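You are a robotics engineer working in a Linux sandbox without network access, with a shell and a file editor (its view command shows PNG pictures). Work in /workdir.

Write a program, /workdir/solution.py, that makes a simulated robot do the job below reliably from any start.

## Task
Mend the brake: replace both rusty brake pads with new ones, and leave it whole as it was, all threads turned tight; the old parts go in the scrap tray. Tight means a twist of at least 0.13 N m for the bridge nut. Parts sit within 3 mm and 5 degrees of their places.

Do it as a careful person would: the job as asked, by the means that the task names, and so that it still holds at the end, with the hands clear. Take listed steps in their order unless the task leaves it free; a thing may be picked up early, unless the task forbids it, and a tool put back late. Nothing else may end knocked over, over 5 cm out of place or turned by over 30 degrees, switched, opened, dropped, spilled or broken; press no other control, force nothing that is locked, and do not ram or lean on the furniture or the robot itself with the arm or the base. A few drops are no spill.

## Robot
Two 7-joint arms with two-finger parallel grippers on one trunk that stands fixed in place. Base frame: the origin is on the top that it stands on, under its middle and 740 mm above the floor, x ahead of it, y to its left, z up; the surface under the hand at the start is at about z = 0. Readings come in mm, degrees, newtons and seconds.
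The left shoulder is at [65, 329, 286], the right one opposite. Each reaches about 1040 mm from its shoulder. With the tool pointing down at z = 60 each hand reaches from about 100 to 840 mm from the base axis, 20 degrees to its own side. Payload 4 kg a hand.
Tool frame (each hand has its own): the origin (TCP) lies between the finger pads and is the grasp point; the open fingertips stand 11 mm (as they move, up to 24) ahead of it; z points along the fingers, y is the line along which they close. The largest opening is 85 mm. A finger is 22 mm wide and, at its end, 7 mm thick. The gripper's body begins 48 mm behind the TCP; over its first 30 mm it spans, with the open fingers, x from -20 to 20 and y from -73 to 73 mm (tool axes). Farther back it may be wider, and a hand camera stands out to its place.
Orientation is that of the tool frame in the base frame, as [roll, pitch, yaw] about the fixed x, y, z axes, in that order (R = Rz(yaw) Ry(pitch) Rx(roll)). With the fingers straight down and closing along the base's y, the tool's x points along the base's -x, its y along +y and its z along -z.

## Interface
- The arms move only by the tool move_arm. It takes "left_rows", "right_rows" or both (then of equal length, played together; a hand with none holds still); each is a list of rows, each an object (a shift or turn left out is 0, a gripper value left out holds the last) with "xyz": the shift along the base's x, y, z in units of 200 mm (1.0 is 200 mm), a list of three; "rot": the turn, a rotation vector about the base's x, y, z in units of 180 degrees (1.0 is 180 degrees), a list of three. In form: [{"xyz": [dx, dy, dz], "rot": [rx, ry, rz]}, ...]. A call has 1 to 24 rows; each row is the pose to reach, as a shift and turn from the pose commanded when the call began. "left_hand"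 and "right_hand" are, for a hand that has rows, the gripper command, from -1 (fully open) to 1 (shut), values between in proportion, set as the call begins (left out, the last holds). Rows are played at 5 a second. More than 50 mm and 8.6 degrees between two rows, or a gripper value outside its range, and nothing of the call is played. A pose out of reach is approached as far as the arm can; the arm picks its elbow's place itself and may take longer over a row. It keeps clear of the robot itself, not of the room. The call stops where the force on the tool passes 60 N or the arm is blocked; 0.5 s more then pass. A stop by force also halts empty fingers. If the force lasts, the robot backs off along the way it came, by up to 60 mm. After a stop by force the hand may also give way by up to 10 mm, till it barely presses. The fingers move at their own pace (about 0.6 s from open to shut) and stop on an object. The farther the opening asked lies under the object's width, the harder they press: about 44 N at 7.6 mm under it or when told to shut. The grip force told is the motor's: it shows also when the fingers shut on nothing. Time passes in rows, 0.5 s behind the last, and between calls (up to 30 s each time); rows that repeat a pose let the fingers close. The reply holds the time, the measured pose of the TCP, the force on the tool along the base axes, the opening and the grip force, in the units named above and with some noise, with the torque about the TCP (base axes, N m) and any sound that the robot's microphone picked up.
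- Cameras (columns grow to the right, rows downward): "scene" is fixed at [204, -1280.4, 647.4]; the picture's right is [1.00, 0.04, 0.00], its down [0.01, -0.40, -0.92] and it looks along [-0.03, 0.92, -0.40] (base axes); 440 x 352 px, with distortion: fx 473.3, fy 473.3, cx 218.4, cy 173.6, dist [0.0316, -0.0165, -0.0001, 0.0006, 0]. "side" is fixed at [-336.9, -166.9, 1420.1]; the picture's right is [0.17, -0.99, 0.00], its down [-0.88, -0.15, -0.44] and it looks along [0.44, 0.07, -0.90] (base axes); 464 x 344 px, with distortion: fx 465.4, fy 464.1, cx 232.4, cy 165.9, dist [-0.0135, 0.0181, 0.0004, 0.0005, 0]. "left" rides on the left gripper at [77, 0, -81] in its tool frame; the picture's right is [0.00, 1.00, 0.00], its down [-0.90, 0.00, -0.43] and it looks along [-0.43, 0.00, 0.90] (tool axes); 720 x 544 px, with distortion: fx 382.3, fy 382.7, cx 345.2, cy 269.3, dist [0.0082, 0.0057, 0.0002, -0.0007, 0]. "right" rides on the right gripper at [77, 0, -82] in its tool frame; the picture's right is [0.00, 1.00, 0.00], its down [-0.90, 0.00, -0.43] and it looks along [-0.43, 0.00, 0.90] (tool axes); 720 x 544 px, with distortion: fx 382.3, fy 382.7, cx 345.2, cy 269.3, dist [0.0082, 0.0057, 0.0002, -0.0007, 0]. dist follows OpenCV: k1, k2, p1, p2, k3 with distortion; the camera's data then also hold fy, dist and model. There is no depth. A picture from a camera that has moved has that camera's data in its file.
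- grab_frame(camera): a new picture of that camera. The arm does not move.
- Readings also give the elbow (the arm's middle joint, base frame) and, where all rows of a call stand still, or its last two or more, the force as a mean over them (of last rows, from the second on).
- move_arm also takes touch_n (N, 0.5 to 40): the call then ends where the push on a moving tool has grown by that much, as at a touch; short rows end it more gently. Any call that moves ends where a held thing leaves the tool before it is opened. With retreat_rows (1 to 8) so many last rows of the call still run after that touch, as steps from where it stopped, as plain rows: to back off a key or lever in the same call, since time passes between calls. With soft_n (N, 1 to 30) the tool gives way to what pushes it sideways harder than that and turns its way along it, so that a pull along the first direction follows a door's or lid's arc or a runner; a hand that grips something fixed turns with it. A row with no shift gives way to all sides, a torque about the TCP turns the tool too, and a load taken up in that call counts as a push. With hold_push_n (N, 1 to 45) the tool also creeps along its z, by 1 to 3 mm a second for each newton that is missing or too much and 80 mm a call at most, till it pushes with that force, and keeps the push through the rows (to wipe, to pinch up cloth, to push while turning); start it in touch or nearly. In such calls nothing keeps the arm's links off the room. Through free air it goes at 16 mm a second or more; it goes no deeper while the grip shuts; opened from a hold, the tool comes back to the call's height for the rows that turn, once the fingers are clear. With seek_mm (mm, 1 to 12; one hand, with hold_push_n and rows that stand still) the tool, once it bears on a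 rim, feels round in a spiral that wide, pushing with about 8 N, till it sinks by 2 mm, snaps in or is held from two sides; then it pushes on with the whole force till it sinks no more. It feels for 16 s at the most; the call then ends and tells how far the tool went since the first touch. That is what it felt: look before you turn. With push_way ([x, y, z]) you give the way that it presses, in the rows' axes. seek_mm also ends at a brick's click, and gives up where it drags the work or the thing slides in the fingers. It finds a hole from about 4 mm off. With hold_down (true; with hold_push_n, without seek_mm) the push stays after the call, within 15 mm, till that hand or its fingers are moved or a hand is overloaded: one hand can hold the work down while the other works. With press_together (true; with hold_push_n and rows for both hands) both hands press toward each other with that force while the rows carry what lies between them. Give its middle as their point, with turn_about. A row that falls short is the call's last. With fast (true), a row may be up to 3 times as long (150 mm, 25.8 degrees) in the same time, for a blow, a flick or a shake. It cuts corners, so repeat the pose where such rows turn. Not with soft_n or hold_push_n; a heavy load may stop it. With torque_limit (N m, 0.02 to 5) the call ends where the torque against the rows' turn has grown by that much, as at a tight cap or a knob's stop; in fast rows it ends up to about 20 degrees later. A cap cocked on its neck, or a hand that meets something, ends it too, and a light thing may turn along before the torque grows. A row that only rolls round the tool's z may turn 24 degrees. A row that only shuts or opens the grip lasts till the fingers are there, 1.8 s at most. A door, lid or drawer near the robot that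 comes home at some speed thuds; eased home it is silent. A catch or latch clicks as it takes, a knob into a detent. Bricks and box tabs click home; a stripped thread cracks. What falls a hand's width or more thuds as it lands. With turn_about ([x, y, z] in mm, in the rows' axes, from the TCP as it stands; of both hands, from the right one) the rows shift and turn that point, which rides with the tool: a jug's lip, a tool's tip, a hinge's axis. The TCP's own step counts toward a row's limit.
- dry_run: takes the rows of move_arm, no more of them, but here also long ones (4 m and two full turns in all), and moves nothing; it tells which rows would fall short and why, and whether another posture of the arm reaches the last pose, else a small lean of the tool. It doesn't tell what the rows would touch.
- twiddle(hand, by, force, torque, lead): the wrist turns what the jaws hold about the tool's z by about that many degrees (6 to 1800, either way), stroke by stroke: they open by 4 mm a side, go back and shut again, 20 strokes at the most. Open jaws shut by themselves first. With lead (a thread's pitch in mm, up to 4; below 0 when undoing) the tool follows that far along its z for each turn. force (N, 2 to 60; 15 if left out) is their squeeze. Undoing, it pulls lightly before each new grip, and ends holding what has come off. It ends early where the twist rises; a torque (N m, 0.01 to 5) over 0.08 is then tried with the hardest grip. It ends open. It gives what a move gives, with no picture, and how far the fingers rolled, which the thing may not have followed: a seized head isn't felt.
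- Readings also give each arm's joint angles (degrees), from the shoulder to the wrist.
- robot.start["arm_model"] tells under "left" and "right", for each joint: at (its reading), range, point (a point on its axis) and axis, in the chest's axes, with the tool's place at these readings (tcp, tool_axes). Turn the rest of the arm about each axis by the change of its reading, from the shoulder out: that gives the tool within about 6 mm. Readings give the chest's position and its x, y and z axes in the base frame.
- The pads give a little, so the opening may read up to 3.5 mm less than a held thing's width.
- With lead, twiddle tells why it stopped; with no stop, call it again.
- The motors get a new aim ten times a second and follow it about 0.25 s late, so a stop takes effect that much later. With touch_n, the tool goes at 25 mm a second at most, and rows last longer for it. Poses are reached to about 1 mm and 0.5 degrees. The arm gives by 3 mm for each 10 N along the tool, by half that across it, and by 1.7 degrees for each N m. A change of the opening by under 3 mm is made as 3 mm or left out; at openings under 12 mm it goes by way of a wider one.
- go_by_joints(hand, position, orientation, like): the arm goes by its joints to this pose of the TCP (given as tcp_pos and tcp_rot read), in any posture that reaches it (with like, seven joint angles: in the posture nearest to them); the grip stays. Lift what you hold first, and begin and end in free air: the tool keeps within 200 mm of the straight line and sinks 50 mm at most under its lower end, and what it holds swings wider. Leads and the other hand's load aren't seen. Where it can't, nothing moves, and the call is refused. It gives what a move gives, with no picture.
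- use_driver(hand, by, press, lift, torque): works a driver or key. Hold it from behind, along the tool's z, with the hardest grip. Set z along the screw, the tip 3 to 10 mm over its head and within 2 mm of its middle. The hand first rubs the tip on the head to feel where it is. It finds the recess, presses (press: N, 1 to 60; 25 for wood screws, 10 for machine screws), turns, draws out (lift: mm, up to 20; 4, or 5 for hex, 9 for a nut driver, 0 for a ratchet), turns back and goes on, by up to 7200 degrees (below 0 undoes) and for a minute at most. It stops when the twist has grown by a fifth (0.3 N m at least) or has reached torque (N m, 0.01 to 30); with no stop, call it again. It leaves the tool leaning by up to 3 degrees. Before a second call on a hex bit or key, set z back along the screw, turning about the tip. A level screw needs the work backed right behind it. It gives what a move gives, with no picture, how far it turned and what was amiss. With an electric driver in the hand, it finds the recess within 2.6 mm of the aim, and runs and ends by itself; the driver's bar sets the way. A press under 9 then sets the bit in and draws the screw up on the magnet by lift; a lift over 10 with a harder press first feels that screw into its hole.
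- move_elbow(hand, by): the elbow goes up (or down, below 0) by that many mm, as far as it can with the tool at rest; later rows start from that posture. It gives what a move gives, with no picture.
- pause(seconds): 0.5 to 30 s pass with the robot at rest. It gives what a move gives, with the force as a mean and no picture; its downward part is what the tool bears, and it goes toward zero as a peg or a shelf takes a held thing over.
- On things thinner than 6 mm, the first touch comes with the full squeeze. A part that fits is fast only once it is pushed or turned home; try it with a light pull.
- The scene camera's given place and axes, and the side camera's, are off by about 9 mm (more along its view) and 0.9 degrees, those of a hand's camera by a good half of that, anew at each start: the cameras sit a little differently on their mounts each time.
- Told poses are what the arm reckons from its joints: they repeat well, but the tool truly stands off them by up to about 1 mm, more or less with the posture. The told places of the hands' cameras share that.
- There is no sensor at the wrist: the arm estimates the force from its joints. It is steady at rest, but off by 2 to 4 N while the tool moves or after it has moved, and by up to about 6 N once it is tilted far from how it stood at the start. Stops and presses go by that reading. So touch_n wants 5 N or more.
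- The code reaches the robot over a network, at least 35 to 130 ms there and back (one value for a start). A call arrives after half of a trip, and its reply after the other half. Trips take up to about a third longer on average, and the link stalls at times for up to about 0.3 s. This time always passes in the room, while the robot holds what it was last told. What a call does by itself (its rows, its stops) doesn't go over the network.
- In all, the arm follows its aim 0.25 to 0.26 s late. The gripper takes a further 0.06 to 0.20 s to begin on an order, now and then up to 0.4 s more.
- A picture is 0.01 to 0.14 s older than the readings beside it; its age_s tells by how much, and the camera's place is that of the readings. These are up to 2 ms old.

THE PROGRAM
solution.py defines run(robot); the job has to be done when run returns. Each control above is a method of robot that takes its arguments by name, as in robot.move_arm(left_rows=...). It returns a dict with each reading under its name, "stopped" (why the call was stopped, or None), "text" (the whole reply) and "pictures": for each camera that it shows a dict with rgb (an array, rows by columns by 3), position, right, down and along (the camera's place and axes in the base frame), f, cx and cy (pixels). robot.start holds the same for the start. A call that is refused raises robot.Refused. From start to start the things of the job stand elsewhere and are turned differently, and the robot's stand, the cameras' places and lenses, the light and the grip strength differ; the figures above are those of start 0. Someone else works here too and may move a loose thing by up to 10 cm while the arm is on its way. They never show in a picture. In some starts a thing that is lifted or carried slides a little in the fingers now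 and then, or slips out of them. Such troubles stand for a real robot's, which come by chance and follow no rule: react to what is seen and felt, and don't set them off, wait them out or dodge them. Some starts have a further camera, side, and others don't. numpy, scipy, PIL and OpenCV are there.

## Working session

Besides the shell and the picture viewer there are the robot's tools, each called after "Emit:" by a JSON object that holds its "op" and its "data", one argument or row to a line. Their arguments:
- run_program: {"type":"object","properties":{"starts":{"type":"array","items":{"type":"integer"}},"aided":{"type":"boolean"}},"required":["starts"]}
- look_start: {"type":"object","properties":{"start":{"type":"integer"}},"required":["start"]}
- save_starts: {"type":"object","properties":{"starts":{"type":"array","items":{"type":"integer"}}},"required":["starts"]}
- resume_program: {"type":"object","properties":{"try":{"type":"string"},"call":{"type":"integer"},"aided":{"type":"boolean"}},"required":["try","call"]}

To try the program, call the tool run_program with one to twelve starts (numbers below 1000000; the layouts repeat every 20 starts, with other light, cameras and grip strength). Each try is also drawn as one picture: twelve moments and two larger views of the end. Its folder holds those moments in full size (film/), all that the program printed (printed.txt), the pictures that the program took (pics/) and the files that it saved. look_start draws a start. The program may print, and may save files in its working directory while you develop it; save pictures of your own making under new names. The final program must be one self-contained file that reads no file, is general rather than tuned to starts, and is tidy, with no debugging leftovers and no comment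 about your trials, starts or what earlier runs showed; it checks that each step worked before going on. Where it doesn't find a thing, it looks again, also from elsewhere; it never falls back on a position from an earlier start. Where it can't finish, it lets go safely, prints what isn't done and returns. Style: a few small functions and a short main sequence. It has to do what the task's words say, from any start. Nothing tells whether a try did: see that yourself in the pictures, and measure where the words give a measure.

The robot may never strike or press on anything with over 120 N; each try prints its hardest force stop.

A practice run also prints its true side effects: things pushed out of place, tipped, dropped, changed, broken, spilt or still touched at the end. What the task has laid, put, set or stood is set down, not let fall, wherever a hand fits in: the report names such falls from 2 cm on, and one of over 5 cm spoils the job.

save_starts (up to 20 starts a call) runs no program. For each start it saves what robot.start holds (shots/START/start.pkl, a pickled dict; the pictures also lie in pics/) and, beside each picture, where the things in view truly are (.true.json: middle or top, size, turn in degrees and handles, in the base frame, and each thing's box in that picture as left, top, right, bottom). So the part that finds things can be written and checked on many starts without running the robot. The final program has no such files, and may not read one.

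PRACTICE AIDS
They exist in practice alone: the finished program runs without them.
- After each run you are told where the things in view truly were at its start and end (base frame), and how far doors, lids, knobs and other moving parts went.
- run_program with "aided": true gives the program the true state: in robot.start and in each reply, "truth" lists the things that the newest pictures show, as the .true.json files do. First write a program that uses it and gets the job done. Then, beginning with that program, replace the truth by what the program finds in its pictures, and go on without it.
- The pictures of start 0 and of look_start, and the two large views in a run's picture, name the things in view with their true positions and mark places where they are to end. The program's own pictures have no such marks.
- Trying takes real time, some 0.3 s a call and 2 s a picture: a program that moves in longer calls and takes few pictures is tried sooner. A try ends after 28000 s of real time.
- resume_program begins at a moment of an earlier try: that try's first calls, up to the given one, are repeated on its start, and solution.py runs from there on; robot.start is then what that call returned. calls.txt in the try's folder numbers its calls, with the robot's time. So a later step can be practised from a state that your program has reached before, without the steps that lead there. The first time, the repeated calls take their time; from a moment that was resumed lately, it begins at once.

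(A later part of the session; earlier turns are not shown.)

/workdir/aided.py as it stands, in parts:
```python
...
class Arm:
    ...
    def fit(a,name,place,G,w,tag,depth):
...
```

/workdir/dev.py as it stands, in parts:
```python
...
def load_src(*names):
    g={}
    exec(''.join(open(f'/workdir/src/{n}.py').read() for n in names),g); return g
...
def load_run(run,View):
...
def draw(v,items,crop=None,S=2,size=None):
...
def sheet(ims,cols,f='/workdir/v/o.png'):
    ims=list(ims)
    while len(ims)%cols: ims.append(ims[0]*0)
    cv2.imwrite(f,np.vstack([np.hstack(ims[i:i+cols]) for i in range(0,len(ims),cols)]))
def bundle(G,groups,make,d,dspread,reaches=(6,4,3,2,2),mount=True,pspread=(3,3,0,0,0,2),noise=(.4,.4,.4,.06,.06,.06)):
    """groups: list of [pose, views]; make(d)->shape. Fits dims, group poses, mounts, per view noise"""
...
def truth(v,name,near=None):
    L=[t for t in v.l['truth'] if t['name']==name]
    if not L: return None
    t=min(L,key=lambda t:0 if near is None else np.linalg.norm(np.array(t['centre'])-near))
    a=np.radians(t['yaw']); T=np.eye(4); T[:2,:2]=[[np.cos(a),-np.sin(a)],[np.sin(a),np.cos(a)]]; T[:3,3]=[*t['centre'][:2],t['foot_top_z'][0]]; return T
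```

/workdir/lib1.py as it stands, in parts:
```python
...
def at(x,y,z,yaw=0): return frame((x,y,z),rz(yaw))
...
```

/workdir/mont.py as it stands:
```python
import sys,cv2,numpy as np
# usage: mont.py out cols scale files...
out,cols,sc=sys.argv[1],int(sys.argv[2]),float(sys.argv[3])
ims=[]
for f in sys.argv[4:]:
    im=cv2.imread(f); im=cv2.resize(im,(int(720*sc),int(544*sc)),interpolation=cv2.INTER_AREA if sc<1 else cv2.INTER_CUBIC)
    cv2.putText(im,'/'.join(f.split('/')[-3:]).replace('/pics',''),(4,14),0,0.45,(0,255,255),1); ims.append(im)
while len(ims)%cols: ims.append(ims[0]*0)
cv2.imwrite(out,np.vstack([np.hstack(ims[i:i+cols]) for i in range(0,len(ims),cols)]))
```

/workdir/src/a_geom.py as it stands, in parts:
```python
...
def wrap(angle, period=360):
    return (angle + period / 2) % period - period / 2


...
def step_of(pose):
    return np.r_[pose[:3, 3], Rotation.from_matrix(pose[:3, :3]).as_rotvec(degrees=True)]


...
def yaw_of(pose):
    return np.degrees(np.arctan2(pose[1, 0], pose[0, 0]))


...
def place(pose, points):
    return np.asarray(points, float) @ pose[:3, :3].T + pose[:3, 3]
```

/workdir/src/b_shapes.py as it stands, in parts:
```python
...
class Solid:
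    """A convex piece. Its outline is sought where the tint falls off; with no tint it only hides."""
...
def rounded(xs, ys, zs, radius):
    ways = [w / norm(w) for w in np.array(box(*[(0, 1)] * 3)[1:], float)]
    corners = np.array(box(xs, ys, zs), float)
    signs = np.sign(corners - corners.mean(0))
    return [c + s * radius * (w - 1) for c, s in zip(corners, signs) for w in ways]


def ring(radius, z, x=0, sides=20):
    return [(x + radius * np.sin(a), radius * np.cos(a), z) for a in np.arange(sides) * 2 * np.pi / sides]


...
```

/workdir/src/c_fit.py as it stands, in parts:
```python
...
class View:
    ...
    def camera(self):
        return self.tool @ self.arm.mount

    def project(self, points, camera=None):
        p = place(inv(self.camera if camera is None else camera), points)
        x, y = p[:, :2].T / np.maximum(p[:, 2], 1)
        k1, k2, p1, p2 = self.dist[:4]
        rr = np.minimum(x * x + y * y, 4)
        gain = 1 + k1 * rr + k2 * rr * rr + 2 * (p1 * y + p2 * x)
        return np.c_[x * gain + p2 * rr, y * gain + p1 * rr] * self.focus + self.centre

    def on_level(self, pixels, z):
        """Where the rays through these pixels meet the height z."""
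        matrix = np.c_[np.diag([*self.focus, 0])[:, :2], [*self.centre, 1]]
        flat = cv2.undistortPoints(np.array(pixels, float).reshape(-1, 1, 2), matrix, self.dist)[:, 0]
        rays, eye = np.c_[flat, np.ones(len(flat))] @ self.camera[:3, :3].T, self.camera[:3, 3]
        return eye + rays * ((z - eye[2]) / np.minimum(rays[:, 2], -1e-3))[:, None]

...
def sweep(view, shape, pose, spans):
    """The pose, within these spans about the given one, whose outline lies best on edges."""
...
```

View /workdir/v/o.png

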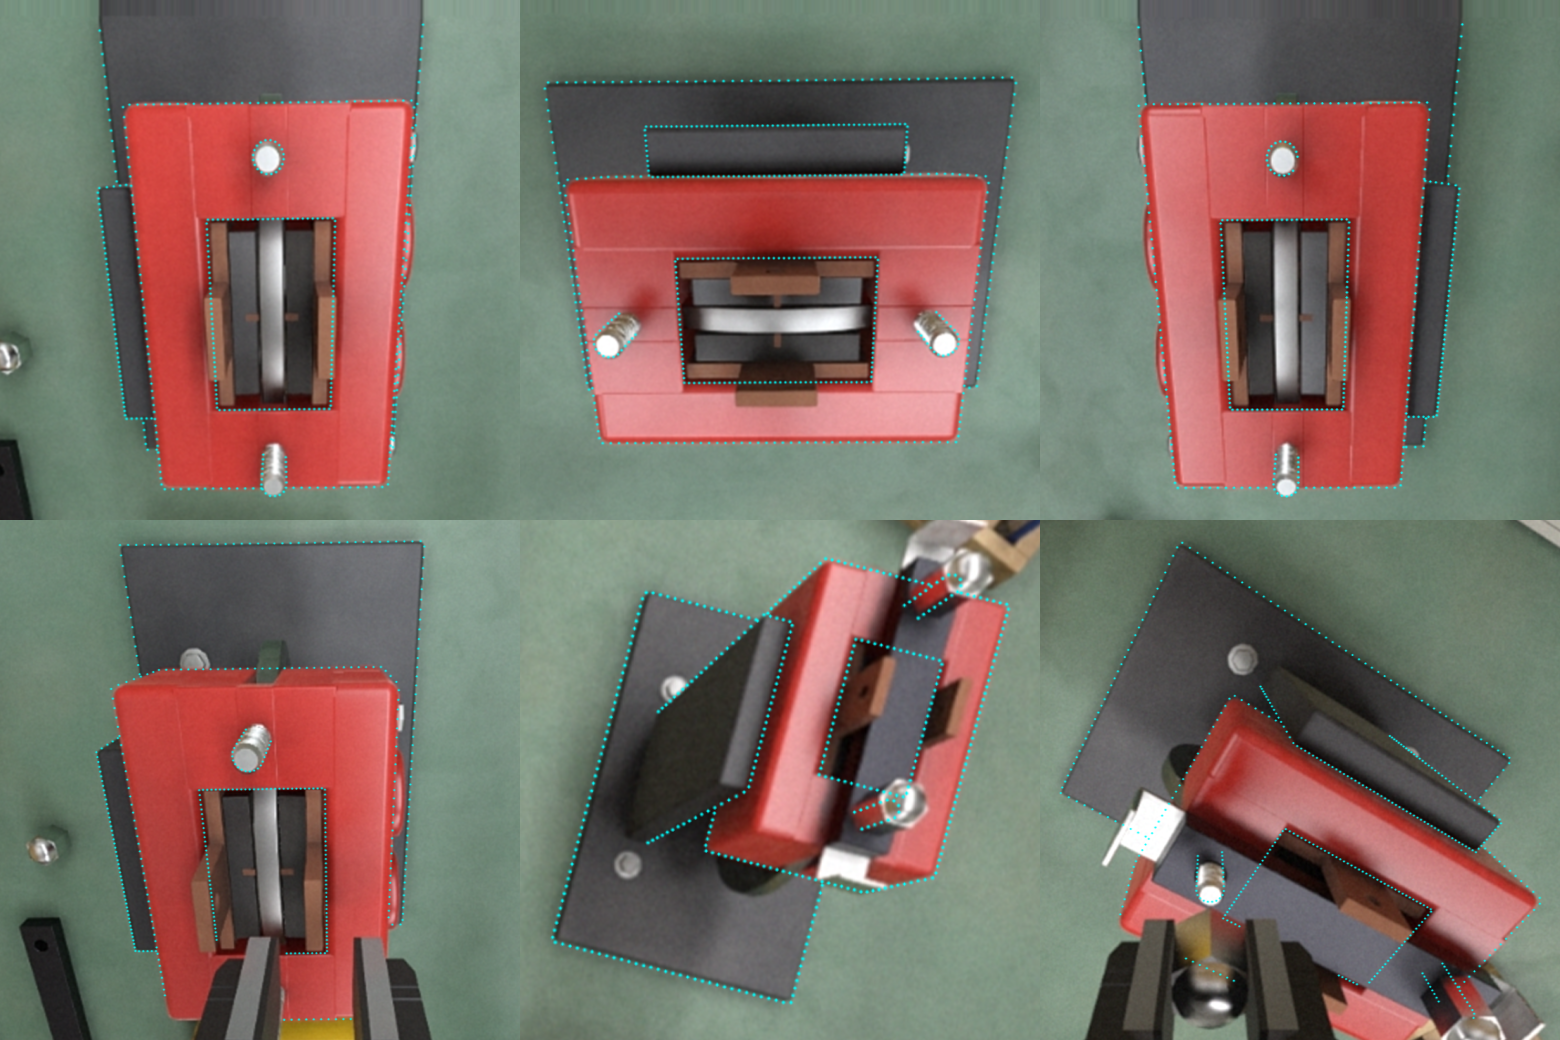

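```bash
cd /workdir && cat > t2.py <<'E'
from dev import *
G=load_src('a_geom','b_shapes','c_fit'); globals().update(G)
V=load_run('008_start4',View); M=pickle.load(open('v/mount4.pkl','rb'))
for v in V: v.arm.mount=M[v.l['side']]
ims=[]
def do(name,groups,make,d,sp,near=None,show=2,reaches=(5,4,3,2,2)):
    gr=[[truth(V[g[0]],name,near if near is not None else None),[V[i] for i in g]] for g in groups]
    for g in gr: g[0],q=fit(g[1],make(d),g[0],(2,2,0,0,0,3),reaches=(6,4,3))
    d,nz=bundle(G,gr,make,d,sp,mount=False,reaches=reaches)
    for g in gr: print(name,step_of(g[0]),step_of(truth(g[1][0],name,near)))
    L=[(v,g[0]) for g in gr for v in g[1]]
    for v,p in L[:show]:
        t=v.tool; v.tool=v.fixed; ims.append(draw(v,[(make(d),p)],400,S=3)); v.tool=t
bridge=lambda d:[Solid(box((-d[0],d[0]),(-d[1],d[1]),(0,d[2])),DARK)]+[Solid(ring(d[3],12,x),ANY) for x in(-47,47)]
do('black caliper bridge',[[70,62,69,68,61,60],[20,5,4]],bridge,[62,11,12,5.2],[1,1,.2,1])
clip=lambda d:[Solid(box((-d[0],d[0]),(-d[1],d[1]),(0,2)),NOT_GREEN)]+[Solid(box((s*d[2],s*d[3]),(-d[1],d[1]),(0,d[4])),NOT_GREEN) for s in(-1,1)]+[Solid(ring(d[5],2,x),ANY) for x in(-47,47)]
do('pad retainer clip',[[62,33,61,60,32,31,37,43,34,40],[25,67]],clip,[77,10,76,78,20,5.2],[3,1,3,2,1,1])
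pad=lambda d:[Solid(box((-d[0],d[0]),(d[1],d[2]),(0,d[3])),BLUE),Solid(box((-d[4],d[4]),(d[1],d[2]),(d[3],d[5])),BLUE),Solid(box((-d[6],d[6]),(d[2],7),(2,d[7])),ANY)]
blk=truth(V[46],'slotted pad block')
for v in V: v.hiders.append(([Solid(box((-42,42),(-48,48),(0,22)))],blk))
do('new brake pad',[[47,54,46,53,49,2,5]],pad,[30,-7,-2,42,12,68,27,40],[1,.01,1,5,2,1,3,5],near=np.array([430,-324,42]))
def nut(d): return [Solid(ring(d[0],d[1],0,6),NOT_GREEN),Solid(ring(d[0],0,0,6)+ring(d[0],d[1],0,6),DARK),Solid([p for a in np.radians((0,20,40,60,80)) for p in ring(d[2]*np.cos(a),d[1]+(24-d[1])*np.sin(a))],ANY)]
do('bridge nut',[[78,12,77,19,76,88]],nut,[9.8,16,8.3],[.5,4,1],near=np.array([389,36,12]),reaches=(4,3,2,2))
tray=lambda d:[Solid(rounded((-d[0],d[0]),(-d[1],d[1]),(-50,50),d[3])[:0]+[(sx*(d[0]-d[3]+d[3]*np.cos(a)),sy*(d[1]-d[3]+d[3]*np.sin(a)),z) for sx in(-1,1) for sy in(-1,1) for a in np.radians((0,45,90)) for z in(0,d[2])],YELLOW)]
do('scrap tray',[[37,60,0,31,2,43]],tray,[85,65,35,10],[2,2,1,5])
blockf=lambda d:[Solid(box((-d[0],d[0]),(-d[1],d[1]),(0,d[2])),NOT_GREEN)]
for v in V: v.hiders.pop()
do('slotted pad block',[[47,46,2,5,53,54]],blockf,[42,48,22],[1,1,1])
sheet(ims,4)
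E
time python3 t2.py
```

```text
dims [62.06 11.04 12.02  4.96] inl 0.64 med 0.42
black caliper bridge [319.16 134.03   0.     0.     0.   -44.53] [319. 134.   0.   0.   0. -44.]
black caliper bridge [ 318.08 -106.03  156.      0.      0.    -44.89] [ 318. -106.  156.    0.    0.  -45.]
dims [77.05 10.05 75.72 78.26 20.09  4.76] inl 0.78 med 0.39
pad retainer clip [367.74 183.63   0.     0.     0.   -45.51] [368. 183.   0.   0.   0. -45.]
pad retainer clip [ 316.15 -105.32  154.      0.      0.    -45.38] [ 318. -106.  154.    0.    0.  -45.]
dims [29.69 -7.   -1.88 40.36 11.69 68.45 26.96 37.54] inl 0.91 med 0.19
new brake pad [ 432.88 -323.      8.      0.      0.    -69.14] [ 433. -323.    8.    0.    0.  -69.]
dims [ 9.79 18.47  8.35] inl 0.52 med 0.9
bridge nut [389.03  35.1    0.     0.     0.   167.68] [389.  35.   0.   0.   0. 168.]
dims [83.99 65.2  34.56  8.74] inl 0.87 med 0.16
scrap tray [133.54  92.57   0.     0.     0.   -45.01] [134.  92.   0.   0.   0. -45.]
dims [41.83 47.91 22.59] inl 0.75 med 0.37
slotted pad block [ 406.89 -333.16    0.      0.      0.    -68.96] [ 407. -333.    0.    0.    0.  -69.]
real	0m3.434s
user	0m4.472s
sys	0m0.342s
```

View /workdir/v/o.png

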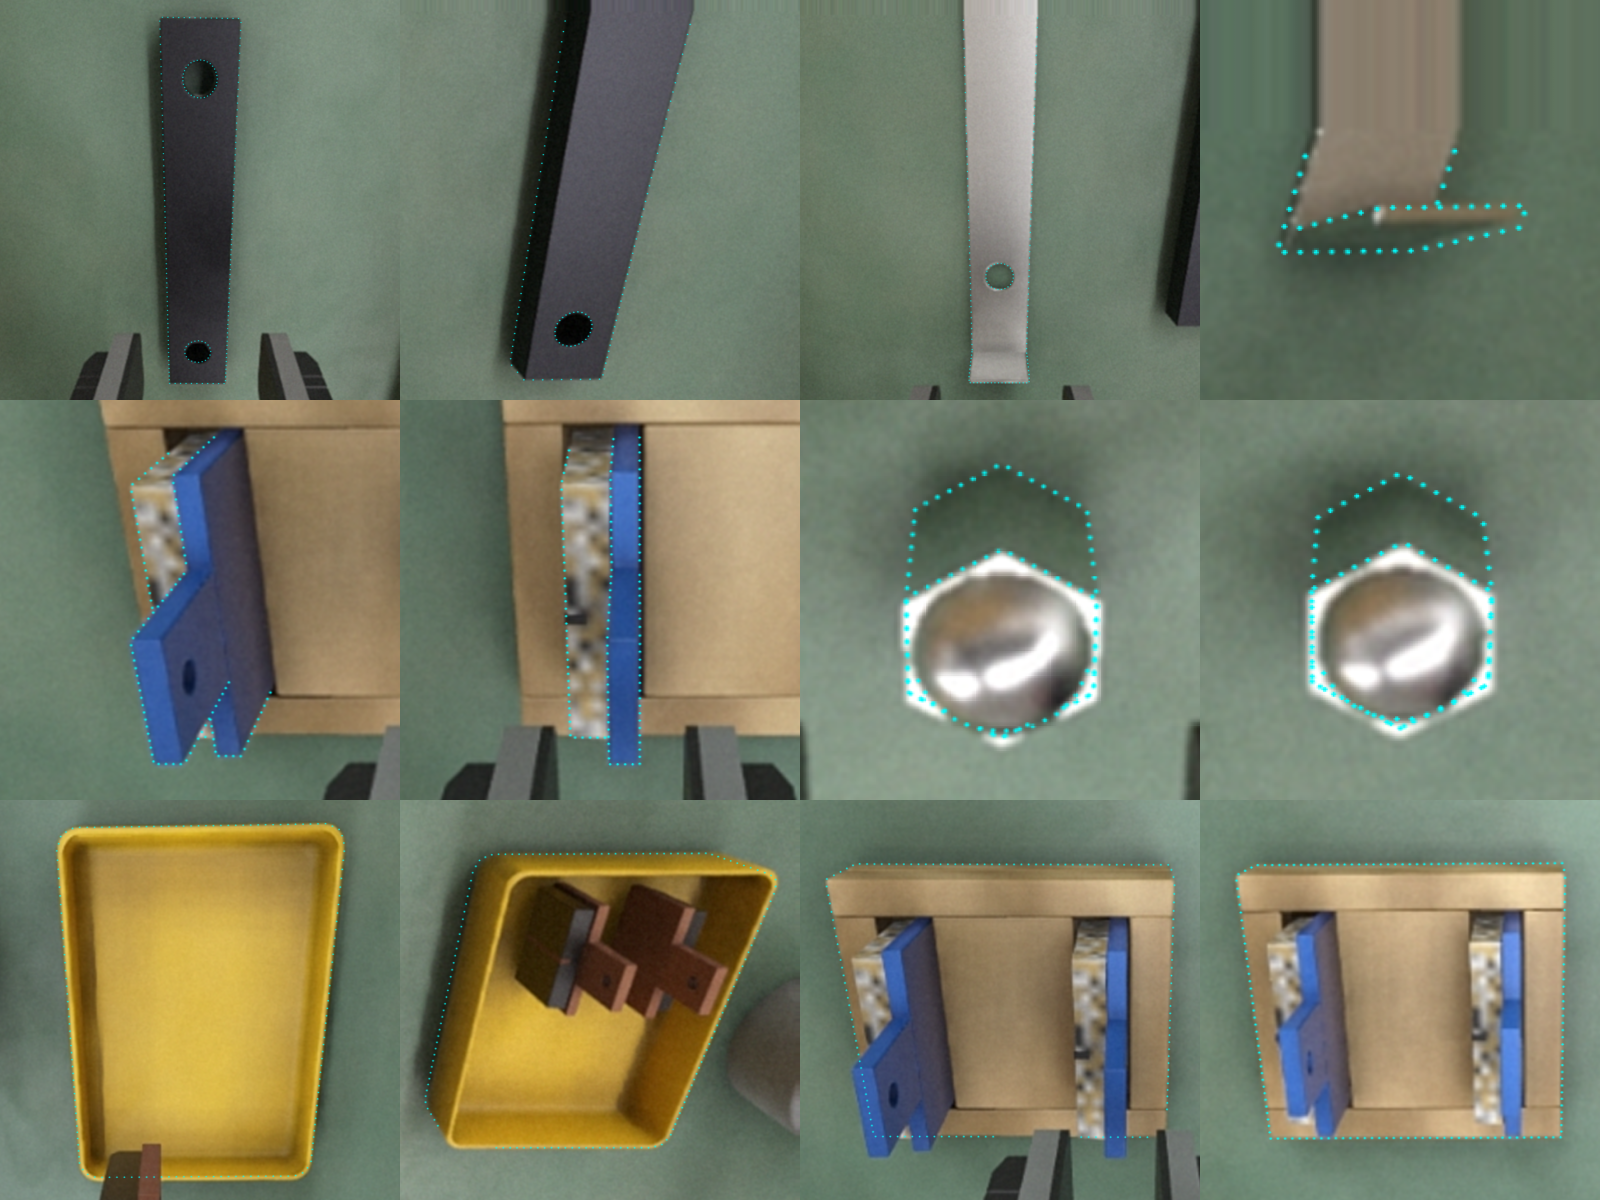

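```bash
cd /workdir && python3 - <<'E'
import cv2,numpy as np,glob
np.set_printoptions(precision=2,suppress=True)
for s in range(20):
  o=[]
  for c in('left','right'):
    im=cv2.imread(glob.glob(f'shots/{s}/pics/*{c}.png')[0])[...,::-1].astype(np.float32); b=cv2.GaussianBlur(im,(0,0),2)
    g=(b[...,1]>b[...,0]*1.1)&(b[...,1]>b[...,2]*1.02)&(b[...,1]>50)
    m=np.median(b[g],0); l=np.log(b[g][:,[0,2]]/b[g][:,[1]]); nz=(im-b)[g]
    o.append(f'{g.mean():.2f} {m.round()} r/g {m[0]/m[1]:.2f} b/g {m[2]/m[1]:.2f} sd {l.std(0)} nz {1.48*np.median(np.abs(nz)):.1f}')
  print(s,*o,sep=' | ')
E
python3 mont.py v/m.png 4 0.55 $(for s in 1 2 3 5 7 8 9 10; do ls runs/009_start$s/pics/004_left.png; done) $(ls runs/008_start6/pics/0{05,08,10}_left.png) $(ls runs/008_start6/pics/1*_right.png | head -1)
```

```text
0 | 0.41 [140. 162. 139.] r/g 0.87 b/g 0.86 sd [0.02 0.04] nz 1.2 | 0.38 [110. 129. 108.] r/g 0.86 b/g 0.84 sd [0.02 0.05] nz 1.9
1 | 0.36 [100. 115.  95.] r/g 0.86 b/g 0.82 sd [0.02 0.04] nz 0.8 | 0.33 [119. 141. 119.] r/g 0.85 b/g 0.85 sd [0.02 0.04] nz 1.9
2 | 0.30 [122. 137. 114.] r/g 0.89 b/g 0.83 sd [0.01 0.03] nz 1.6 | 0.40 [121. 144. 125.] r/g 0.84 b/g 0.87 sd [0.02 0.03] nz 1.3
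3 | 0.22 [118. 131. 104.] r/g 0.90 b/g 0.79 sd [0.01 0.04] nz 0.8 | 0.44 [103. 119.  96.] r/g 0.87 b/g 0.81 sd [0.02 0.04] nz 0.8
4 | 0.42 [106. 123. 106.] r/g 0.86 b/g 0.86 sd [0.02 0.03] nz 2.0 | 0.54 [120. 142. 126.] r/g 0.84 b/g 0.89 sd [0.02 0.03] nz 1.6
5 | 0.33 [121. 135. 115.] r/g 0.89 b/g 0.85 sd [0.01 0.03] nz 0.9 | 0.39 [127. 146. 123.] r/g 0.87 b/g 0.85 sd [0.02 0.03] nz 0.8
6 | 0.45 [135. 154. 133.] r/g 0.87 b/g 0.87 sd [0.02 0.03] nz 1.5 | 0.36 [104. 119.  99.] r/g 0.88 b/g 0.83 sd [0.02 0.03] nz 1.0
7 | 0.43 [118. 141. 122.] r/g 0.84 b/g 0.87 sd [0.02 0.03] nz 0.8 | 0.40 [101. 118. 101.] r/g 0.85 b/g 0.85 sd [0.02 0.03] nz 2.5
8 | 0.21 [127. 142. 117.] r/g 0.89 b/g 0.82 sd [0.01 0.04] nz 1.2 | 0.38 [116. 132. 108.] r/g 0.87 b/g 0.82 sd [0.02 0.04] nz 0.8
9 | 0.45 [ 95. 110.  91.] r/g 0.86 b/g 0.83 sd [0.02 0.04] nz 1.1 | 0.51 [116. 136. 116.] r/g 0.85 b/g 0.85 sd [0.02 0.03] nz 1.3
10 | 0.50 [111. 126. 104.] r/g 0.88 b/g 0.83 sd [0.02 0.04] nz 1.5 | 0.38 [ 97. 113.  94.] r/g 0.86 b/g 0.83 sd [0.02 0.05] nz 2.2
11 | 0.37 [123. 142. 123.] r/g 0.87 b/g 0.87 sd [0.02 0.03] nz 1.9 | 0.20 [126. 140. 116.] r/g 0.89 b/g 0.83 sd [0.01 0.02] nz 1.0
12 | 0.18 [144. 160. 131.] r/g 0.90 b/g 0.81 sd [0.01 0.03] nz 1.0 | 0.34 [157. 183. 158.] r/g 0.86 b/g 0.86 sd [0.02 0.03] nz 1.2
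13 | 0.36 [118. 138. 120.] r/g 0.86 b/g 0.87 sd [0.02 0.04] nz 0.7 | 0.18 [106. 120. 104.] r/g 0.88 b/g 0.87 sd [0.02 0.03] nz 2.0
14 | 0.39 [111. 133. 113.] r/g 0.84 b/g 0.85 sd [0.02 0.04] nz 0.9 | 0.37 [114. 135. 115.] r/g 0.85 b/g 0.85 sd [0.02 0.03] nz 2.4
15 | 0.46 [123. 143. 120.] r/g 0.86 b/g 0.84 sd [0.02 0.04] nz 2.3 | 0.33 [120. 137. 115.] r/g 0.88 b/g 0.84 sd [0.02 0.03] nz 1.5
16 | 0.39 [120. 142. 126.] r/g 0.84 b/g 0.89 sd [0.02 0.03] nz 1.3 | 0.38 [123. 143. 126.] r/g 0.86 b/g 0.88 sd [0.02 0.03] nz 1.7
17 | 0.35 [108. 126. 109.] r/g 0.86 b/g 0.87 sd [0.02 0.03] nz 0.8 | 0.31 [121. 137. 123.] r/g 0.88 b/g 0.89 sd [0.02 0.02] nz 2.2
18 | 0.40 [127. 145. 120.] r/g 0.87 b/g 0.83 sd [0.02 0.03] nz 1.6 | 0.48 [115. 135. 113.] r/g 0.86 b/g 0.84 sd [0.02 0.04] nz 1.4
19 | 0.36 [ 88. 104.  87.] r/g 0.84 b/g 0.84 sd [0.02 0.04] nz 1.1 | 0.52 [138. 164. 151.] r/g 0.84 b/g 0.92 sd [0.02 0.03] nz 1.1ls: cannot access 'runs/009_start2/pics/004_left.png': No such file or directory
ls: cannot access 'runs/009_start3/pics/004_left.png': No such file or directory
ls: cannot access 'runs/009_start5/pics/004_left.png': No such file or directory
ls: cannot access 'runs/009_start7/pics/004_left.png': No such file or directory
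ls: cannot access 'runs/009_start8/pics/004_left.png': No such file or directory
ls: cannot access 'runs/009_start9/pics/004_left.png': No such file or directory
ls: cannot access 'runs/009_start10/pics/004_left.png': No such file or directory
```

View /workdir/v/m.png

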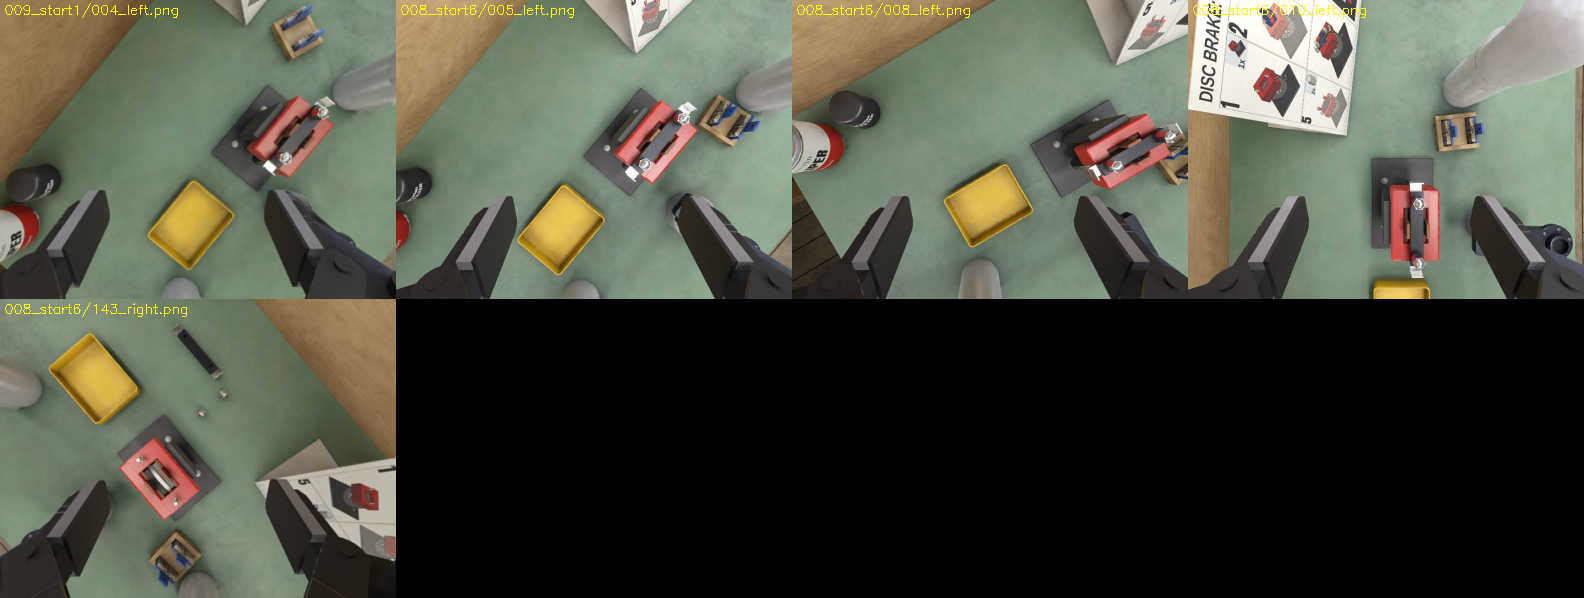

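```bash
cd /workdir && python3 mont.py v/m.png 4 0.56 $(for s in 0 4 9 19 1 6 10 13; do ls shots/$s/pics/*scene.png; done) $(for s in 0 4 9 19 1 6 10 13; do ls shots/$s/pics/*side.png 2>/dev/null; done); python3 - <<'E'
import pickle
for s in range(20):
    r=pickle.load(open(f'/workdir/shots/{s}/start.pkl','rb')); print(s,r['left_tcp_pos'],r['left_tcp_rot'][2],r['left_joint angles'][6],r['right_tcp_pos'],r['right_tcp_rot'][2],r['right_joint angles'][6],r['chest position'])
print(r['arm_model']['left'])
E
```

```text
0 [394.4, 373.8, 418.3] 180.0 157.7 [375.4, -20.8, 399.4] 179.9 135.9 [-0.1, -0.1, 285.7]
1 [453.8, -74.4, 398.4] -179.8 134.6 [334.4, -482.8, 388.6] -180.0 -150.7 [0.0, 0.0, 285.8]
2 [403.1, 364.7, 384.3] 180.0 142.4 [375.7, 22.6, 319.6] -180.0 132.0 [-0.1, -0.1, 285.8]
3 [389.0, 245.2, 368.1] 179.9 159.8 [373.5, -35.4, 318.8] 180.0 135.2 [0.1, -0.1, 285.8]
4 [376.2, 9.3, 443.3] -180.0 133.2 [348.6, -299.5, 376.7] -179.9 128.2 [0.1, -0.1, 285.8]
5 [303.5, 222.1, 443.2] 179.9 149.3 [366.5, -83.7, 421.5] -180.0 141.3 [0.0, 0.2, 285.7]
6 [452.9, 79.0, 386.7] -180.0 141.7 [333.3, -174.5, 422.8] -180.0 150.6 [-0.0, 0.0, 286.0]
7 [411.5, 355.1, 398.8] -180.0 153.2 [375.5, -26.0, 410.6] 179.9 136.3 [-0.2, 0.0, 285.8]
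8 [381.8, 386.7, 425.8] 179.9 -169.2 [376.3, 10.4, 348.5] 179.9 133.6 [-0.0, 0.0, 285.8]
9 [375.9, 1.6, 449.3] -180.0 135.1 [286.5, -242.7, 442.1] -180.0 138.6 [-0.0, 0.1, 285.7]
10 [357.4, 290.5, 375.5] -180.0 157.4 [458.2, -33.6, 372.5] 179.9 141.8 [-0.1, 0.1, 285.7]
11 [458.9, -28.6, 403.8] 179.9 132.8 [338.1, -311.8, 415.3] 179.9 132.7 [-0.2, -0.0, 285.6]
12 [449.4, 96.5, 318.9] 179.9 142.6 [460.0, -289.1, 346.5] 179.9 141.3 [-0.1, 0.0, 285.7]
13 [456.5, -56.1, 399.4] 180.0 135.0 [404.5, -498.7, 351.9] 179.9 -147.2 [-0.1, 0.0, 285.8]
14 [454.3, 366.8, 406.0] 179.9 -157.6 [374.8, -32.6, 441.2] 179.9 141.7 [0.1, -0.1, 285.7]
15 [365.1, 88.9, 341.0] 179.9 138.7 [327.6, -185.5, 400.7] -179.9 151.9 [0.1, 0.1, 285.8]
16 [373.0, 49.6, 448.7] 180.0 139.7 [391.1, -243.9, 373.4] 179.8 140.3 [-0.0, 0.2, 285.9]
17 [537.8, 79.0, 346.7] 179.9 144.2 [467.4, -277.8, 358.9] 179.9 143.9 [-0.0, 0.0, 285.9]
18 [471.4, 413.4, 339.4] -180.0 -157.9 [373.5, -46.2, 319.3] -180.0 135.8 [-0.2, -0.1, 285.9]
19 [543.2, 18.7, 340.8] 180.0 141.4 [366.6, -278.1, 398.9] -180.0 130.1 [-0.0, -0.1, 286.0]
{'at': [25.82, 39.83, -18.33, 44.38, 11.71, 97.12, 141.38], 'range': [[-175.0, 175.0], [-126.0, 126.0], [-175.0, 175.0], [2.0, 145.0], [-175.0, 175.0], [-117.0, 117.0], [-175.0, 175.0]], 'point': [[60.0, 330.0, -128.3], [62.3, 334.8, 0.0], [186.4, 281.9, 161.6], [303.7, 218.4, 324.5], [461.2, 84.5, 351.5], [543.2, 18.8, 364.6], [543.1, 18.7, 197.2]], 'axis': [[0.0, 0.0, -1.0], [0.4356, 0.9002, 0.0], [0.5765, -0.279, 0.768], [0.6308, 0.7493, -0.2014], [0.7752, -0.6194, 0.1237], [0.6242, 0.7812, 0.0], [-0.0003, 0.0002, -1.0]], 'slides': [False, False, False, False, False, False, False], 'tcp': [543.1, 18.7, 55.1], 'tool_axes': [[-1.0, 0.0001, 0.0003], [0.0001, 1.0, 0.0002], [-0.0003, 0.0002, -1.0]]}
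```

View /workdir/v/m.png

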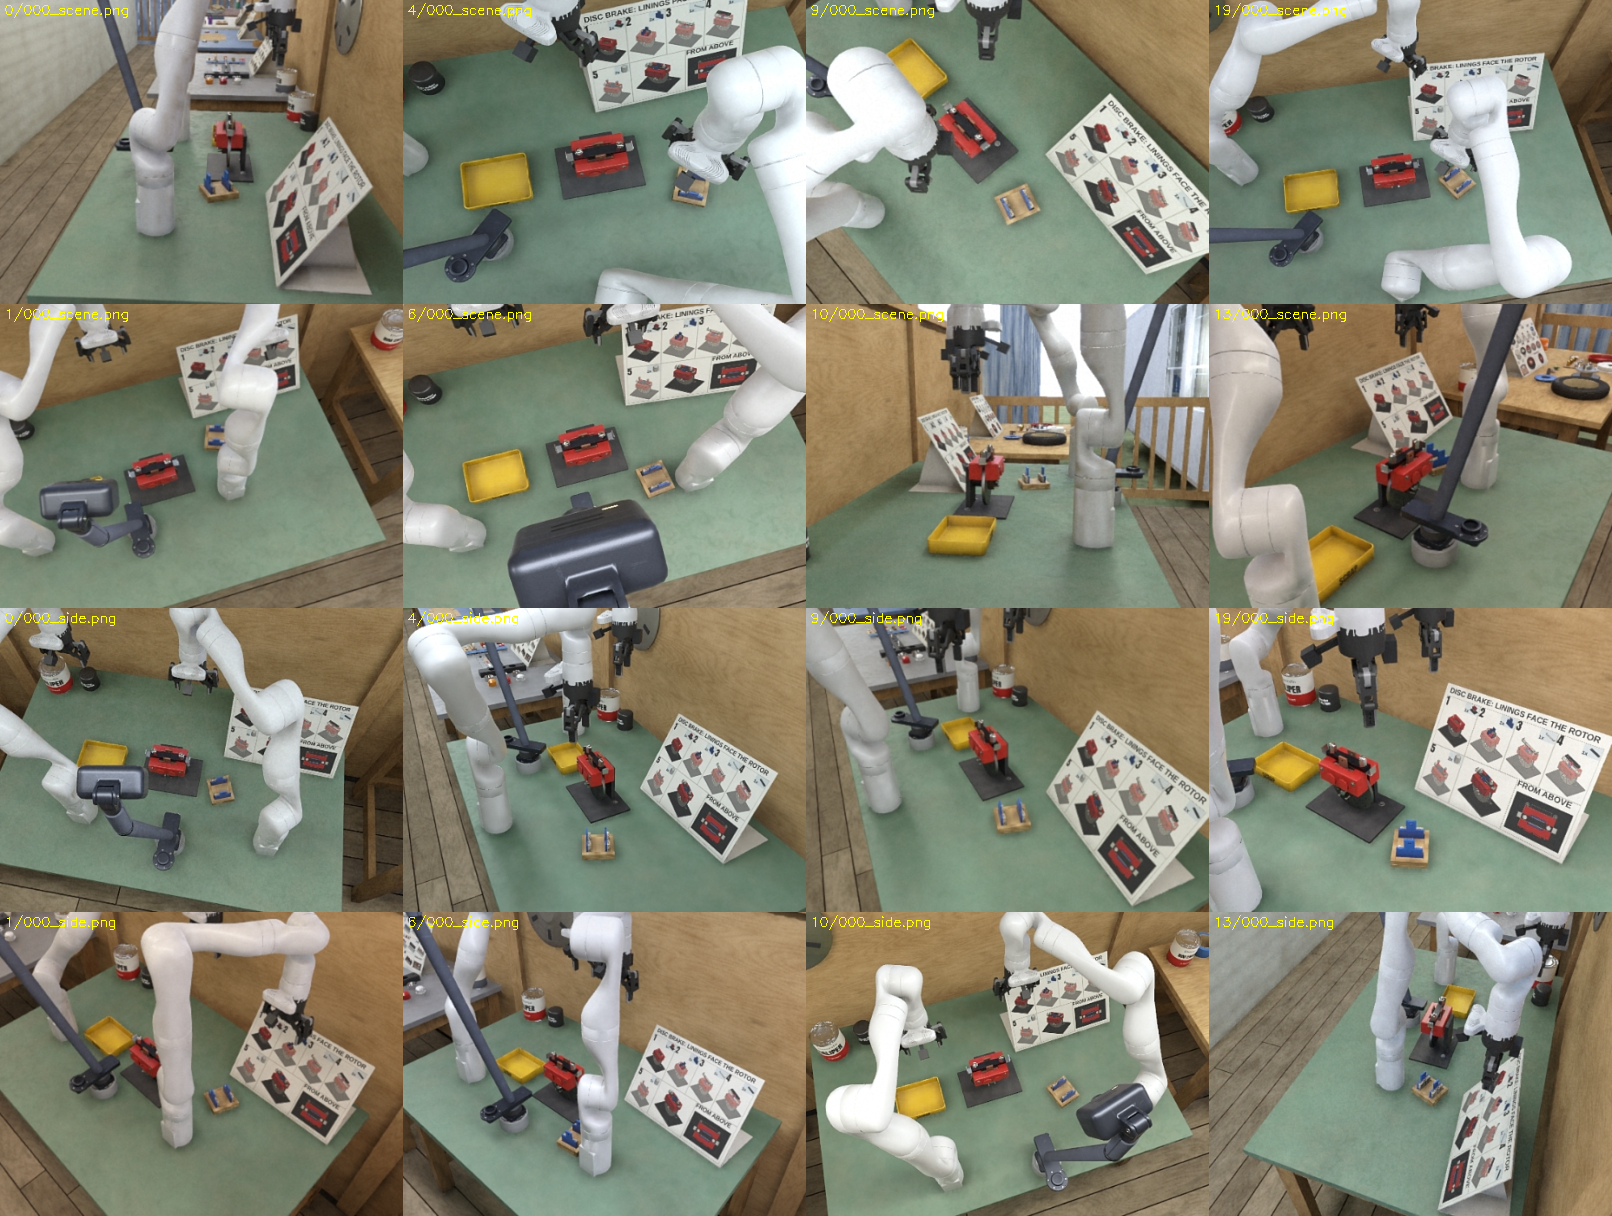

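```bash
cd /workdir && cat > src/b_shapes.py <<'E'


# ---------------------------------------------------------------- shapes

RED, BLUE, YELLOW = (1, -.5, -.5), (-.8, 0, .8), (.4, .4, -.8)
DARK, NOT_GREEN, NOT_RED, ANY = (-.4, -.4, -.4), (.8, -1.6, .8), (-1, .5, .5), (0, 0, 0)


class Solid:
    """A convex piece. Its outline is sought where the tint falls off; with no tint it only hides."""

    def __init__(self, points, tint=None):
        self.points, self.tint = np.array(points, float), tint
        self.flat = np.ptp(self.points, axis=0).min() == 0
        self.planes = None if self.flat else np.unique(ConvexHull(self.points).equations.round(4), axis=0)


def box(xs, ys, zs):
    return list(itertools.product(xs, ys, zs))


def ring(radius, z, x=0, y=0, sides=20):
    return [(x + radius * np.sin(a), y + radius * np.cos(a), z) for a in np.arange(sides) * 2 * np.pi / sides]


def gripper_shape(opening):
    w = opening / 2
    tip = np.sqrt(57.15 ** 2 - (w - 5) ** 2) - 32.1
    return [Solid(np.array(points) * (1, side, 1)) for side in (-1, 1) for points in (
        box((-11, 11), (w, w + 7), (tip, tip - 38)) + box((-8, 8), [w + 16], (tip - 8, tip - 38)),
        box((-14, 14), (w + 2, w + 25), [tip - 33]) + box((-20, 20), (5, 75), [-60]))]


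def pad_shape(tint):
    return [Solid(box((-30, 30), (-7, -2), (0, 40)), tint), Solid(box((-12, 12), (-7, -2), (40, 68)), tint),
            Solid(box((-27, 27), (-2, 7), (2, 38)), ANY)]


STUDS = (-47, 47)
STAND = [Solid(box((-61.5, 61.5), (-41.3, 41.3), (104, 153.8)), RED),
         Solid(box((-30.8, 30.8), (-19.6, 19.6), [154]), NOT_RED),
         Solid(box((-110.2, 110.2), (-70.2, 80.2), (0, 7.5)), DARK),
         Solid(box((-41, 41), (42, 56), (0, 140))),
         *[Solid(ring(4, 154, x) + ring(4, 179, x) + ring(3.3, 180, x), ANY) for x in STUDS]]
BRIDGE = [Solid(box((-62, 62), (-11, 11), (0, 12)), DARK), *[Solid(ring(5, 12, x), ANY) for x in STUDS]]
CLIP = [Solid(box((-78, 78), (-10, 10), (0, 2)), NOT_GREEN),
        *[Solid(box((s * 76, s * 78), (-10, 10), (0, 20)), NOT_GREEN) for s in (-1, 1)],
        *[Solid(ring(5, 2, x), ANY) for x in STUDS]]
NUT = [Solid(ring(9.8, 18, sides=6), NOT_GREEN),
       Solid([p for a in np.radians((0, 25, 50, 75)) for p in ring(8.3 * np.cos(a), 18 + 6 * np.sin(a))], NOT_GREEN),
       Solid(ring(9.8, 0, sides=6) + ring(9.8, 18, sides=6), ANY)]
TRAY = [Solid([p for x, y, _ in box((-75, 75), (-55, 55), [0])
               for p in ring(10, 35, x, y, 8) + ring(5, 0, x, y, 8)], YELLOW)]
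E
cat > src/d_find.py <<'E'


# ---------------------------------------------------------------- finding things by their colour

def colour_mask(view, tint):
    """Which pixels have this tint; for any other than red, blue and yellow: which aren't the table's green."""
    r, g, b = np.moveaxis(cv2.GaussianBlur(view.rgb, (0, 0), 1) + 2, -1, 0)
    if tint == RED:
        return (g < .68 * r) & (np.abs(g - b) < .13 * r) & (r > 45)
    if tint == BLUE:
        return (r < .62 * b) & (g < .8 * b) & (b > 35)
    if tint == YELLOW:
        return (b < .47 * g) & (g > .6 * r) & (g > 45)
    chroma = np.dstack([r / g, b / g])
    greenish = (chroma[..., 0] < .96) & (chroma[..., 1] < .98) & (g > 50)
    table = np.median(chroma[greenish], 0) if greenish.sum() > 500 else np.array([.86, .85])
    off = chroma - table
    return (off @ (.7, .3) > .075) | (np.abs(off @ (.3, -.7)) > .15) | (g < 25)


def stencil(view, shape, pose, scale):
    """The shape's coloured area as +1 with a rim of -1, and the stencil's corner in the scaled picture."""
    hulls = [view.project(place(pose, s.points)) * scale for s in shape if s.tint == shape[0].tint]
    corner = np.floor(np.vstack(hulls).min(0)) - 5
    inside = np.zeros((np.vstack(hulls).max(0) - corner + 6).astype(int)[::-1].clip(1, 400), np.float32)
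    for hull in hulls:
        cv2.fillConvexPoly(inside, cv2.convexHull(((hull - corner) * 16).astype(np.int32)), 1, shift=4)
    return (2 * inside - cv2.dilate(inside, np.ones((7, 7)))) / inside.sum(), corner.astype(int)


def guesses(view, shape, rests, near, radius):
    """Rough poses of the shape, one for each patch of its colour and way to rest, the likeliest first."""
    mask = colour_mask(view, shape[0].tint).astype(np.uint8)
    coloured = np.vstack([s.points for s in shape if s.tint == shape[0].tint])
    middle, size = (coloured.min(0) + coloured.max(0)) / 2, np.ptp(coloured, axis=0).max()
    found = []
    for turns in rests:
        level = place(turns[0], middle)[2]
        _, _, stats, centres = cv2.connectedComponentsWithStats(cv2.morphologyEx(mask, cv2.MORPH_CLOSE, np.ones((3, 3))))
        for stat, spot in zip(stats[1:], view.on_level(centres, level)[1:]):
            span = size * view.focus[0] / norm(spot - view.camera[:3, 3])
            if norm(spot[:2] - near) > radius or not .3 < stat[2:4].max() / span < 3 or stat[4] < span ** 2 / 50:
                continue
            scale = min(1, 50 / span)
            small = np.pad(cv2.resize(mask.astype(np.float32), None, fx=scale, fy=scale, interpolation=cv2.INTER_AREA), 450)
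            reach, tried = int(span * scale * .6), []
            for turn in turns:
                pose = at(*(spot - place(turn, middle))[:2]) @ turn
                weights, corner = stencil(view, shape, pose, scale)
                (left, top), (rows, cols) = (corner + 450 - reach).clip(0, np.array(small.shape[::-1]) - 500), weights.shape
                match = cv2.matchTemplate(small[top:top + rows + 2 * reach, left:left + cols + 2 * reach], weights, cv2.TM_CCORR)
                _, score, _, offset = cv2.minMaxLoc(match)
                pixel = view.project([spot]) + (np.array(offset) - reach) / scale
                tried.append((score, at(*(view.on_level(pixel, level)[0] - spot)[:2]) @ pose))
            found.append(max(tried, key=lambda t: t[0]))
    return sorted(found, key=lambda t: -t[0])
E
cat > t3.py <<'E'
from dev import *
import time
G=load_src('a_geom','b_shapes','c_fit','d_find'); G['gripper']=G['gripper_shape']; globals().update(G)
NEW=pad_shape(BLUE)
def err(P,T,per): return np.r_[(P-T)[:2,3],wrap(yaw_of(P)-yaw_of(T),per)]
def test(v,name,shape,z,per,off=np.eye(4),near=(250,0),radius=900,spans=(4,4,0,0,0,6),mx=4):
    t=time.time(); g=guesses(v,shape,[[at(z=z,yaw=y) for y in np.arange(0,per,10)]],np.array(near),radius); t=time.time()-t
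    out=[]
    for s,P in g[:mx]:
        if s<.2: continue
        for fl in ((0,180) if per==360 else (0,)):
            P1=P@(at(0,-4.5)@at(yaw=fl)@at(0,4.5) if 'pad' in name else at(yaw=fl))
            P1=sweep(v,shape,P1,spans); P1,q=fit([v],shape,P1,(3,3,1,0,0,5))
            T=truth(v,name,P1[:3,3]); e=err(P1,T@off,per) if T is not None else np.full(3,999.)
            out.append(f"[s{s:.2f} q{q:.2f} "+(' '.join(f'{x:.1f}' for x in e) if norm(e[:2])<20 else 'FALSE')+']')
    print(f'{v.f[14:-4]} {v.l["tag"]} {name[:9]} n{len(g)} {t:.2f}s',*out)
if __name__=='__main__':
  for r in ['008_start4','008_start6']+[f'009_start{i}' for i in(1,2,3,5,7,8,9,10)]:
    V=load_run(r,View)
    for v in [v for v in V if v.l['tag']=='survey'][:2]:
        test(v,'brake stand',STAND,0,360,at(0,-5),mx=2); test(v,'scrap tray',TRAY,0,180,mx=2); test(v,'new brake pad',NEW,8,360,mx=3)
E
time python3 t3.py
```

```text
008_start4/pics/005_left survey brake sta n5 0.19s [s0.47 q0.51 1.9 0.5 179.9] [s0.47 q0.71 2.1 0.7 -0.4] [s0.47 q0.52 1.9 0.5 179.9] [s0.47 q0.72 2.1 0.7 -0.3]
008_start4/pics/005_left survey scrap tra n1 0.02s [s0.88 q0.80 4.4 0.7 0.0]
008_start4/pics/005_left survey new brake n0 0.00s
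008_start4/pics/008_left survey brake sta n2 0.07s [s0.49 q0.49 2.0 2.1 179.9] [s0.49 q0.71 2.0 2.0 -0.1]
008_start4/pics/008_left survey scrap tra n1 0.02s [s0.66 q0.80 FALSE]
008_start4/pics/008_left survey new brake n1 0.03s [s0.28 q0.32 FALSE] [s0.28 q0.55 FALSE]
008_start6/pics/005_left survey brake sta n3 0.10s [s0.49 q0.33 -8.8 -2.5 -180.0] [s0.49 q0.39 -8.6 -2.2 0.4] [s0.48 q0.33 -9.0 -2.7 -179.9] [s0.48 q0.40 -8.5 -2.4 0.4]
008_start6/pics/005_left survey scrap tra n1 0.02s [s0.92 q0.48 -6.6 3.4 0.0]
008_start6/pics/005_left survey new brake n2 0.05s [s0.36 q0.24 FALSE] [s0.36 q0.34 FALSE] [s0.35 q0.22 FALSE] [s0.35 q0.32 -12.5 -8.3 -8.5]
008_start6/pics/008_left survey brake sta n3 0.11s [s0.63 q0.32 -8.1 -7.0 -179.9] [s0.63 q0.48 -6.8 -6.4 0.2] [s0.61 q0.32 -8.1 -6.9 -179.9] [s0.61 q0.48 -6.8 -6.4 0.2]
008_start6/pics/008_left survey scrap tra n1 0.02s [s0.81 q0.49 -9.0 -1.0 0.2]
008_start6/pics/008_left survey new brake n1 0.03s
009_start1/pics/004_left survey brake sta n3 0.11s [s0.55 q0.54 2.5 0.3 -179.8] [s0.55 q0.76 2.7 0.4 0.1] [s0.52 q0.54 2.5 0.2 -179.8] [s0.52 q0.77 2.7 0.3 0.1]
009_start1/pics/004_left survey scrap tra n1 0.02s [s0.96 q0.52 1.9 1.3 0.3]
009_start1/pics/004_left survey new brake n2 0.06s [s0.32 q0.45 -7.5 -6.7 175.3] [s0.32 q0.44 2.6 -10.2 2.2] [s0.32 q0.36 0.3 -9.2 -171.7] [s0.32 q0.53 5.0 -10.6 0.6]
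009_start2/pics/006_left survey brake sta n4 0.13s [s0.66 q0.55 5.8 0.1 -179.6] [s0.66 q0.74 6.0 0.1 0.4] [s0.65 q0.55 5.8 0.1 -179.6] [s0.65 q0.74 6.0 0.1 0.4]
009_start2/pics/006_left survey scrap tra n1 0.02s [s0.77 q0.98 FALSE]
009_start2/pics/006_left survey new brake n0 0.00s
009_start3/pics/005_left survey brake sta n4 0.13s [s0.52 q0.53 -3.5 -0.5 179.8] [s0.52 q0.75 -3.3 -0.5 -0.2] [s0.50 q0.52 -3.4 -0.4 179.7] [s0.50 q0.73 -3.2 -0.4 -0.2]
009_start3/pics/005_left survey scrap tra n1 0.02s [s0.87 q0.82 FALSE]
009_start3/pics/005_left survey new brake n0 0.00s
009_start5/pics/006_left survey brake sta n2 0.07s [s0.67 q0.57 1.5 4.3 179.6] [s0.67 q0.75 1.1 4.3 -0.4] [s0.67 q0.57 1.5 4.4 179.6] [s0.67 q0.75 1.1 4.4 -0.4]
009_start5/pics/006_left survey scrap tra n1 0.02s [s0.82 q1.00 FALSE]
009_start5/pics/006_left survey new brake n2 0.03s
009_start7/pics/005_left survey brake sta n2 0.07s [s0.46 q0.41 0.7 -5.0 -179.9] [s0.46 q0.49 0.4 -4.9 -0.2] [s0.43 q0.41 0.7 -5.4 -179.9] [s0.43 q0.49 0.4 -5.1 -0.2]
009_start7/pics/005_left survey scrap tra n1 0.02s [s0.83 q0.73 FALSE]
009_start7/pics/005_left survey new brake n2 0.05s [s0.33 q0.49 -9.3 -2.1 179.8] [s0.33 q0.71 -1.1 -4.5 -1.0] [s0.30 q0.36 -10.5 -3.5 178.8] [s0.30 q0.70 -1.4 -6.0 -0.0]
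009_start8/pics/007_left survey brake sta n4 0.14s [s0.66 q0.47 -0.7 3.0 -179.7] [s0.66 q0.61 -0.1 3.0 -0.0] [s0.63 q0.44 -0.3 2.9 -179.7] [s0.63 q0.62 -0.2 3.0 -0.0]
009_start8/pics/007_left survey scrap tra n1 0.02s [s0.65 q1.00 FALSE]
009_start8/pics/007_left survey new brake n2 0.02s [s0.28 q0.28 -12.1 3.4 146.8] [s0.28 q0.25 -7.7 -1.3 -40.9] [s0.22 q0.20 -10.4 3.6 156.0] [s0.22 q0.25 -6.1 -0.2 -24.2]
009_start9/pics/005_left survey brake sta n2 0.07s [s0.46 q0.48 -4.8 0.2 -180.0] [s0.46 q0.70 -4.6 0.4 0.0] [s0.45 q0.48 -4.7 0.2 -179.9] [s0.45 q0.68 -4.6 0.4 -0.0]
009_start9/pics/005_left survey scrap tra n1 0.02s [s0.92 q0.95 -1.9 -1.5 0.3]
009_start9/pics/005_left survey new brake n0 0.00s
009_start10/pics/006_left survey brake sta n2 0.07s [s0.66 q0.50 3.7 10.0 -179.7] [s0.66 q0.53 3.5 10.0 0.2] [s0.60 q0.48 3.8 10.0 -179.7] [s0.60 q0.53 3.4 10.0 0.2]
009_start10/pics/006_left survey scrap tra n2 0.04s
009_start10/pics/006_left survey new brake n2 0.03s
real	0m6.424s
user	0m5.884s
sys	0m0.681s
```

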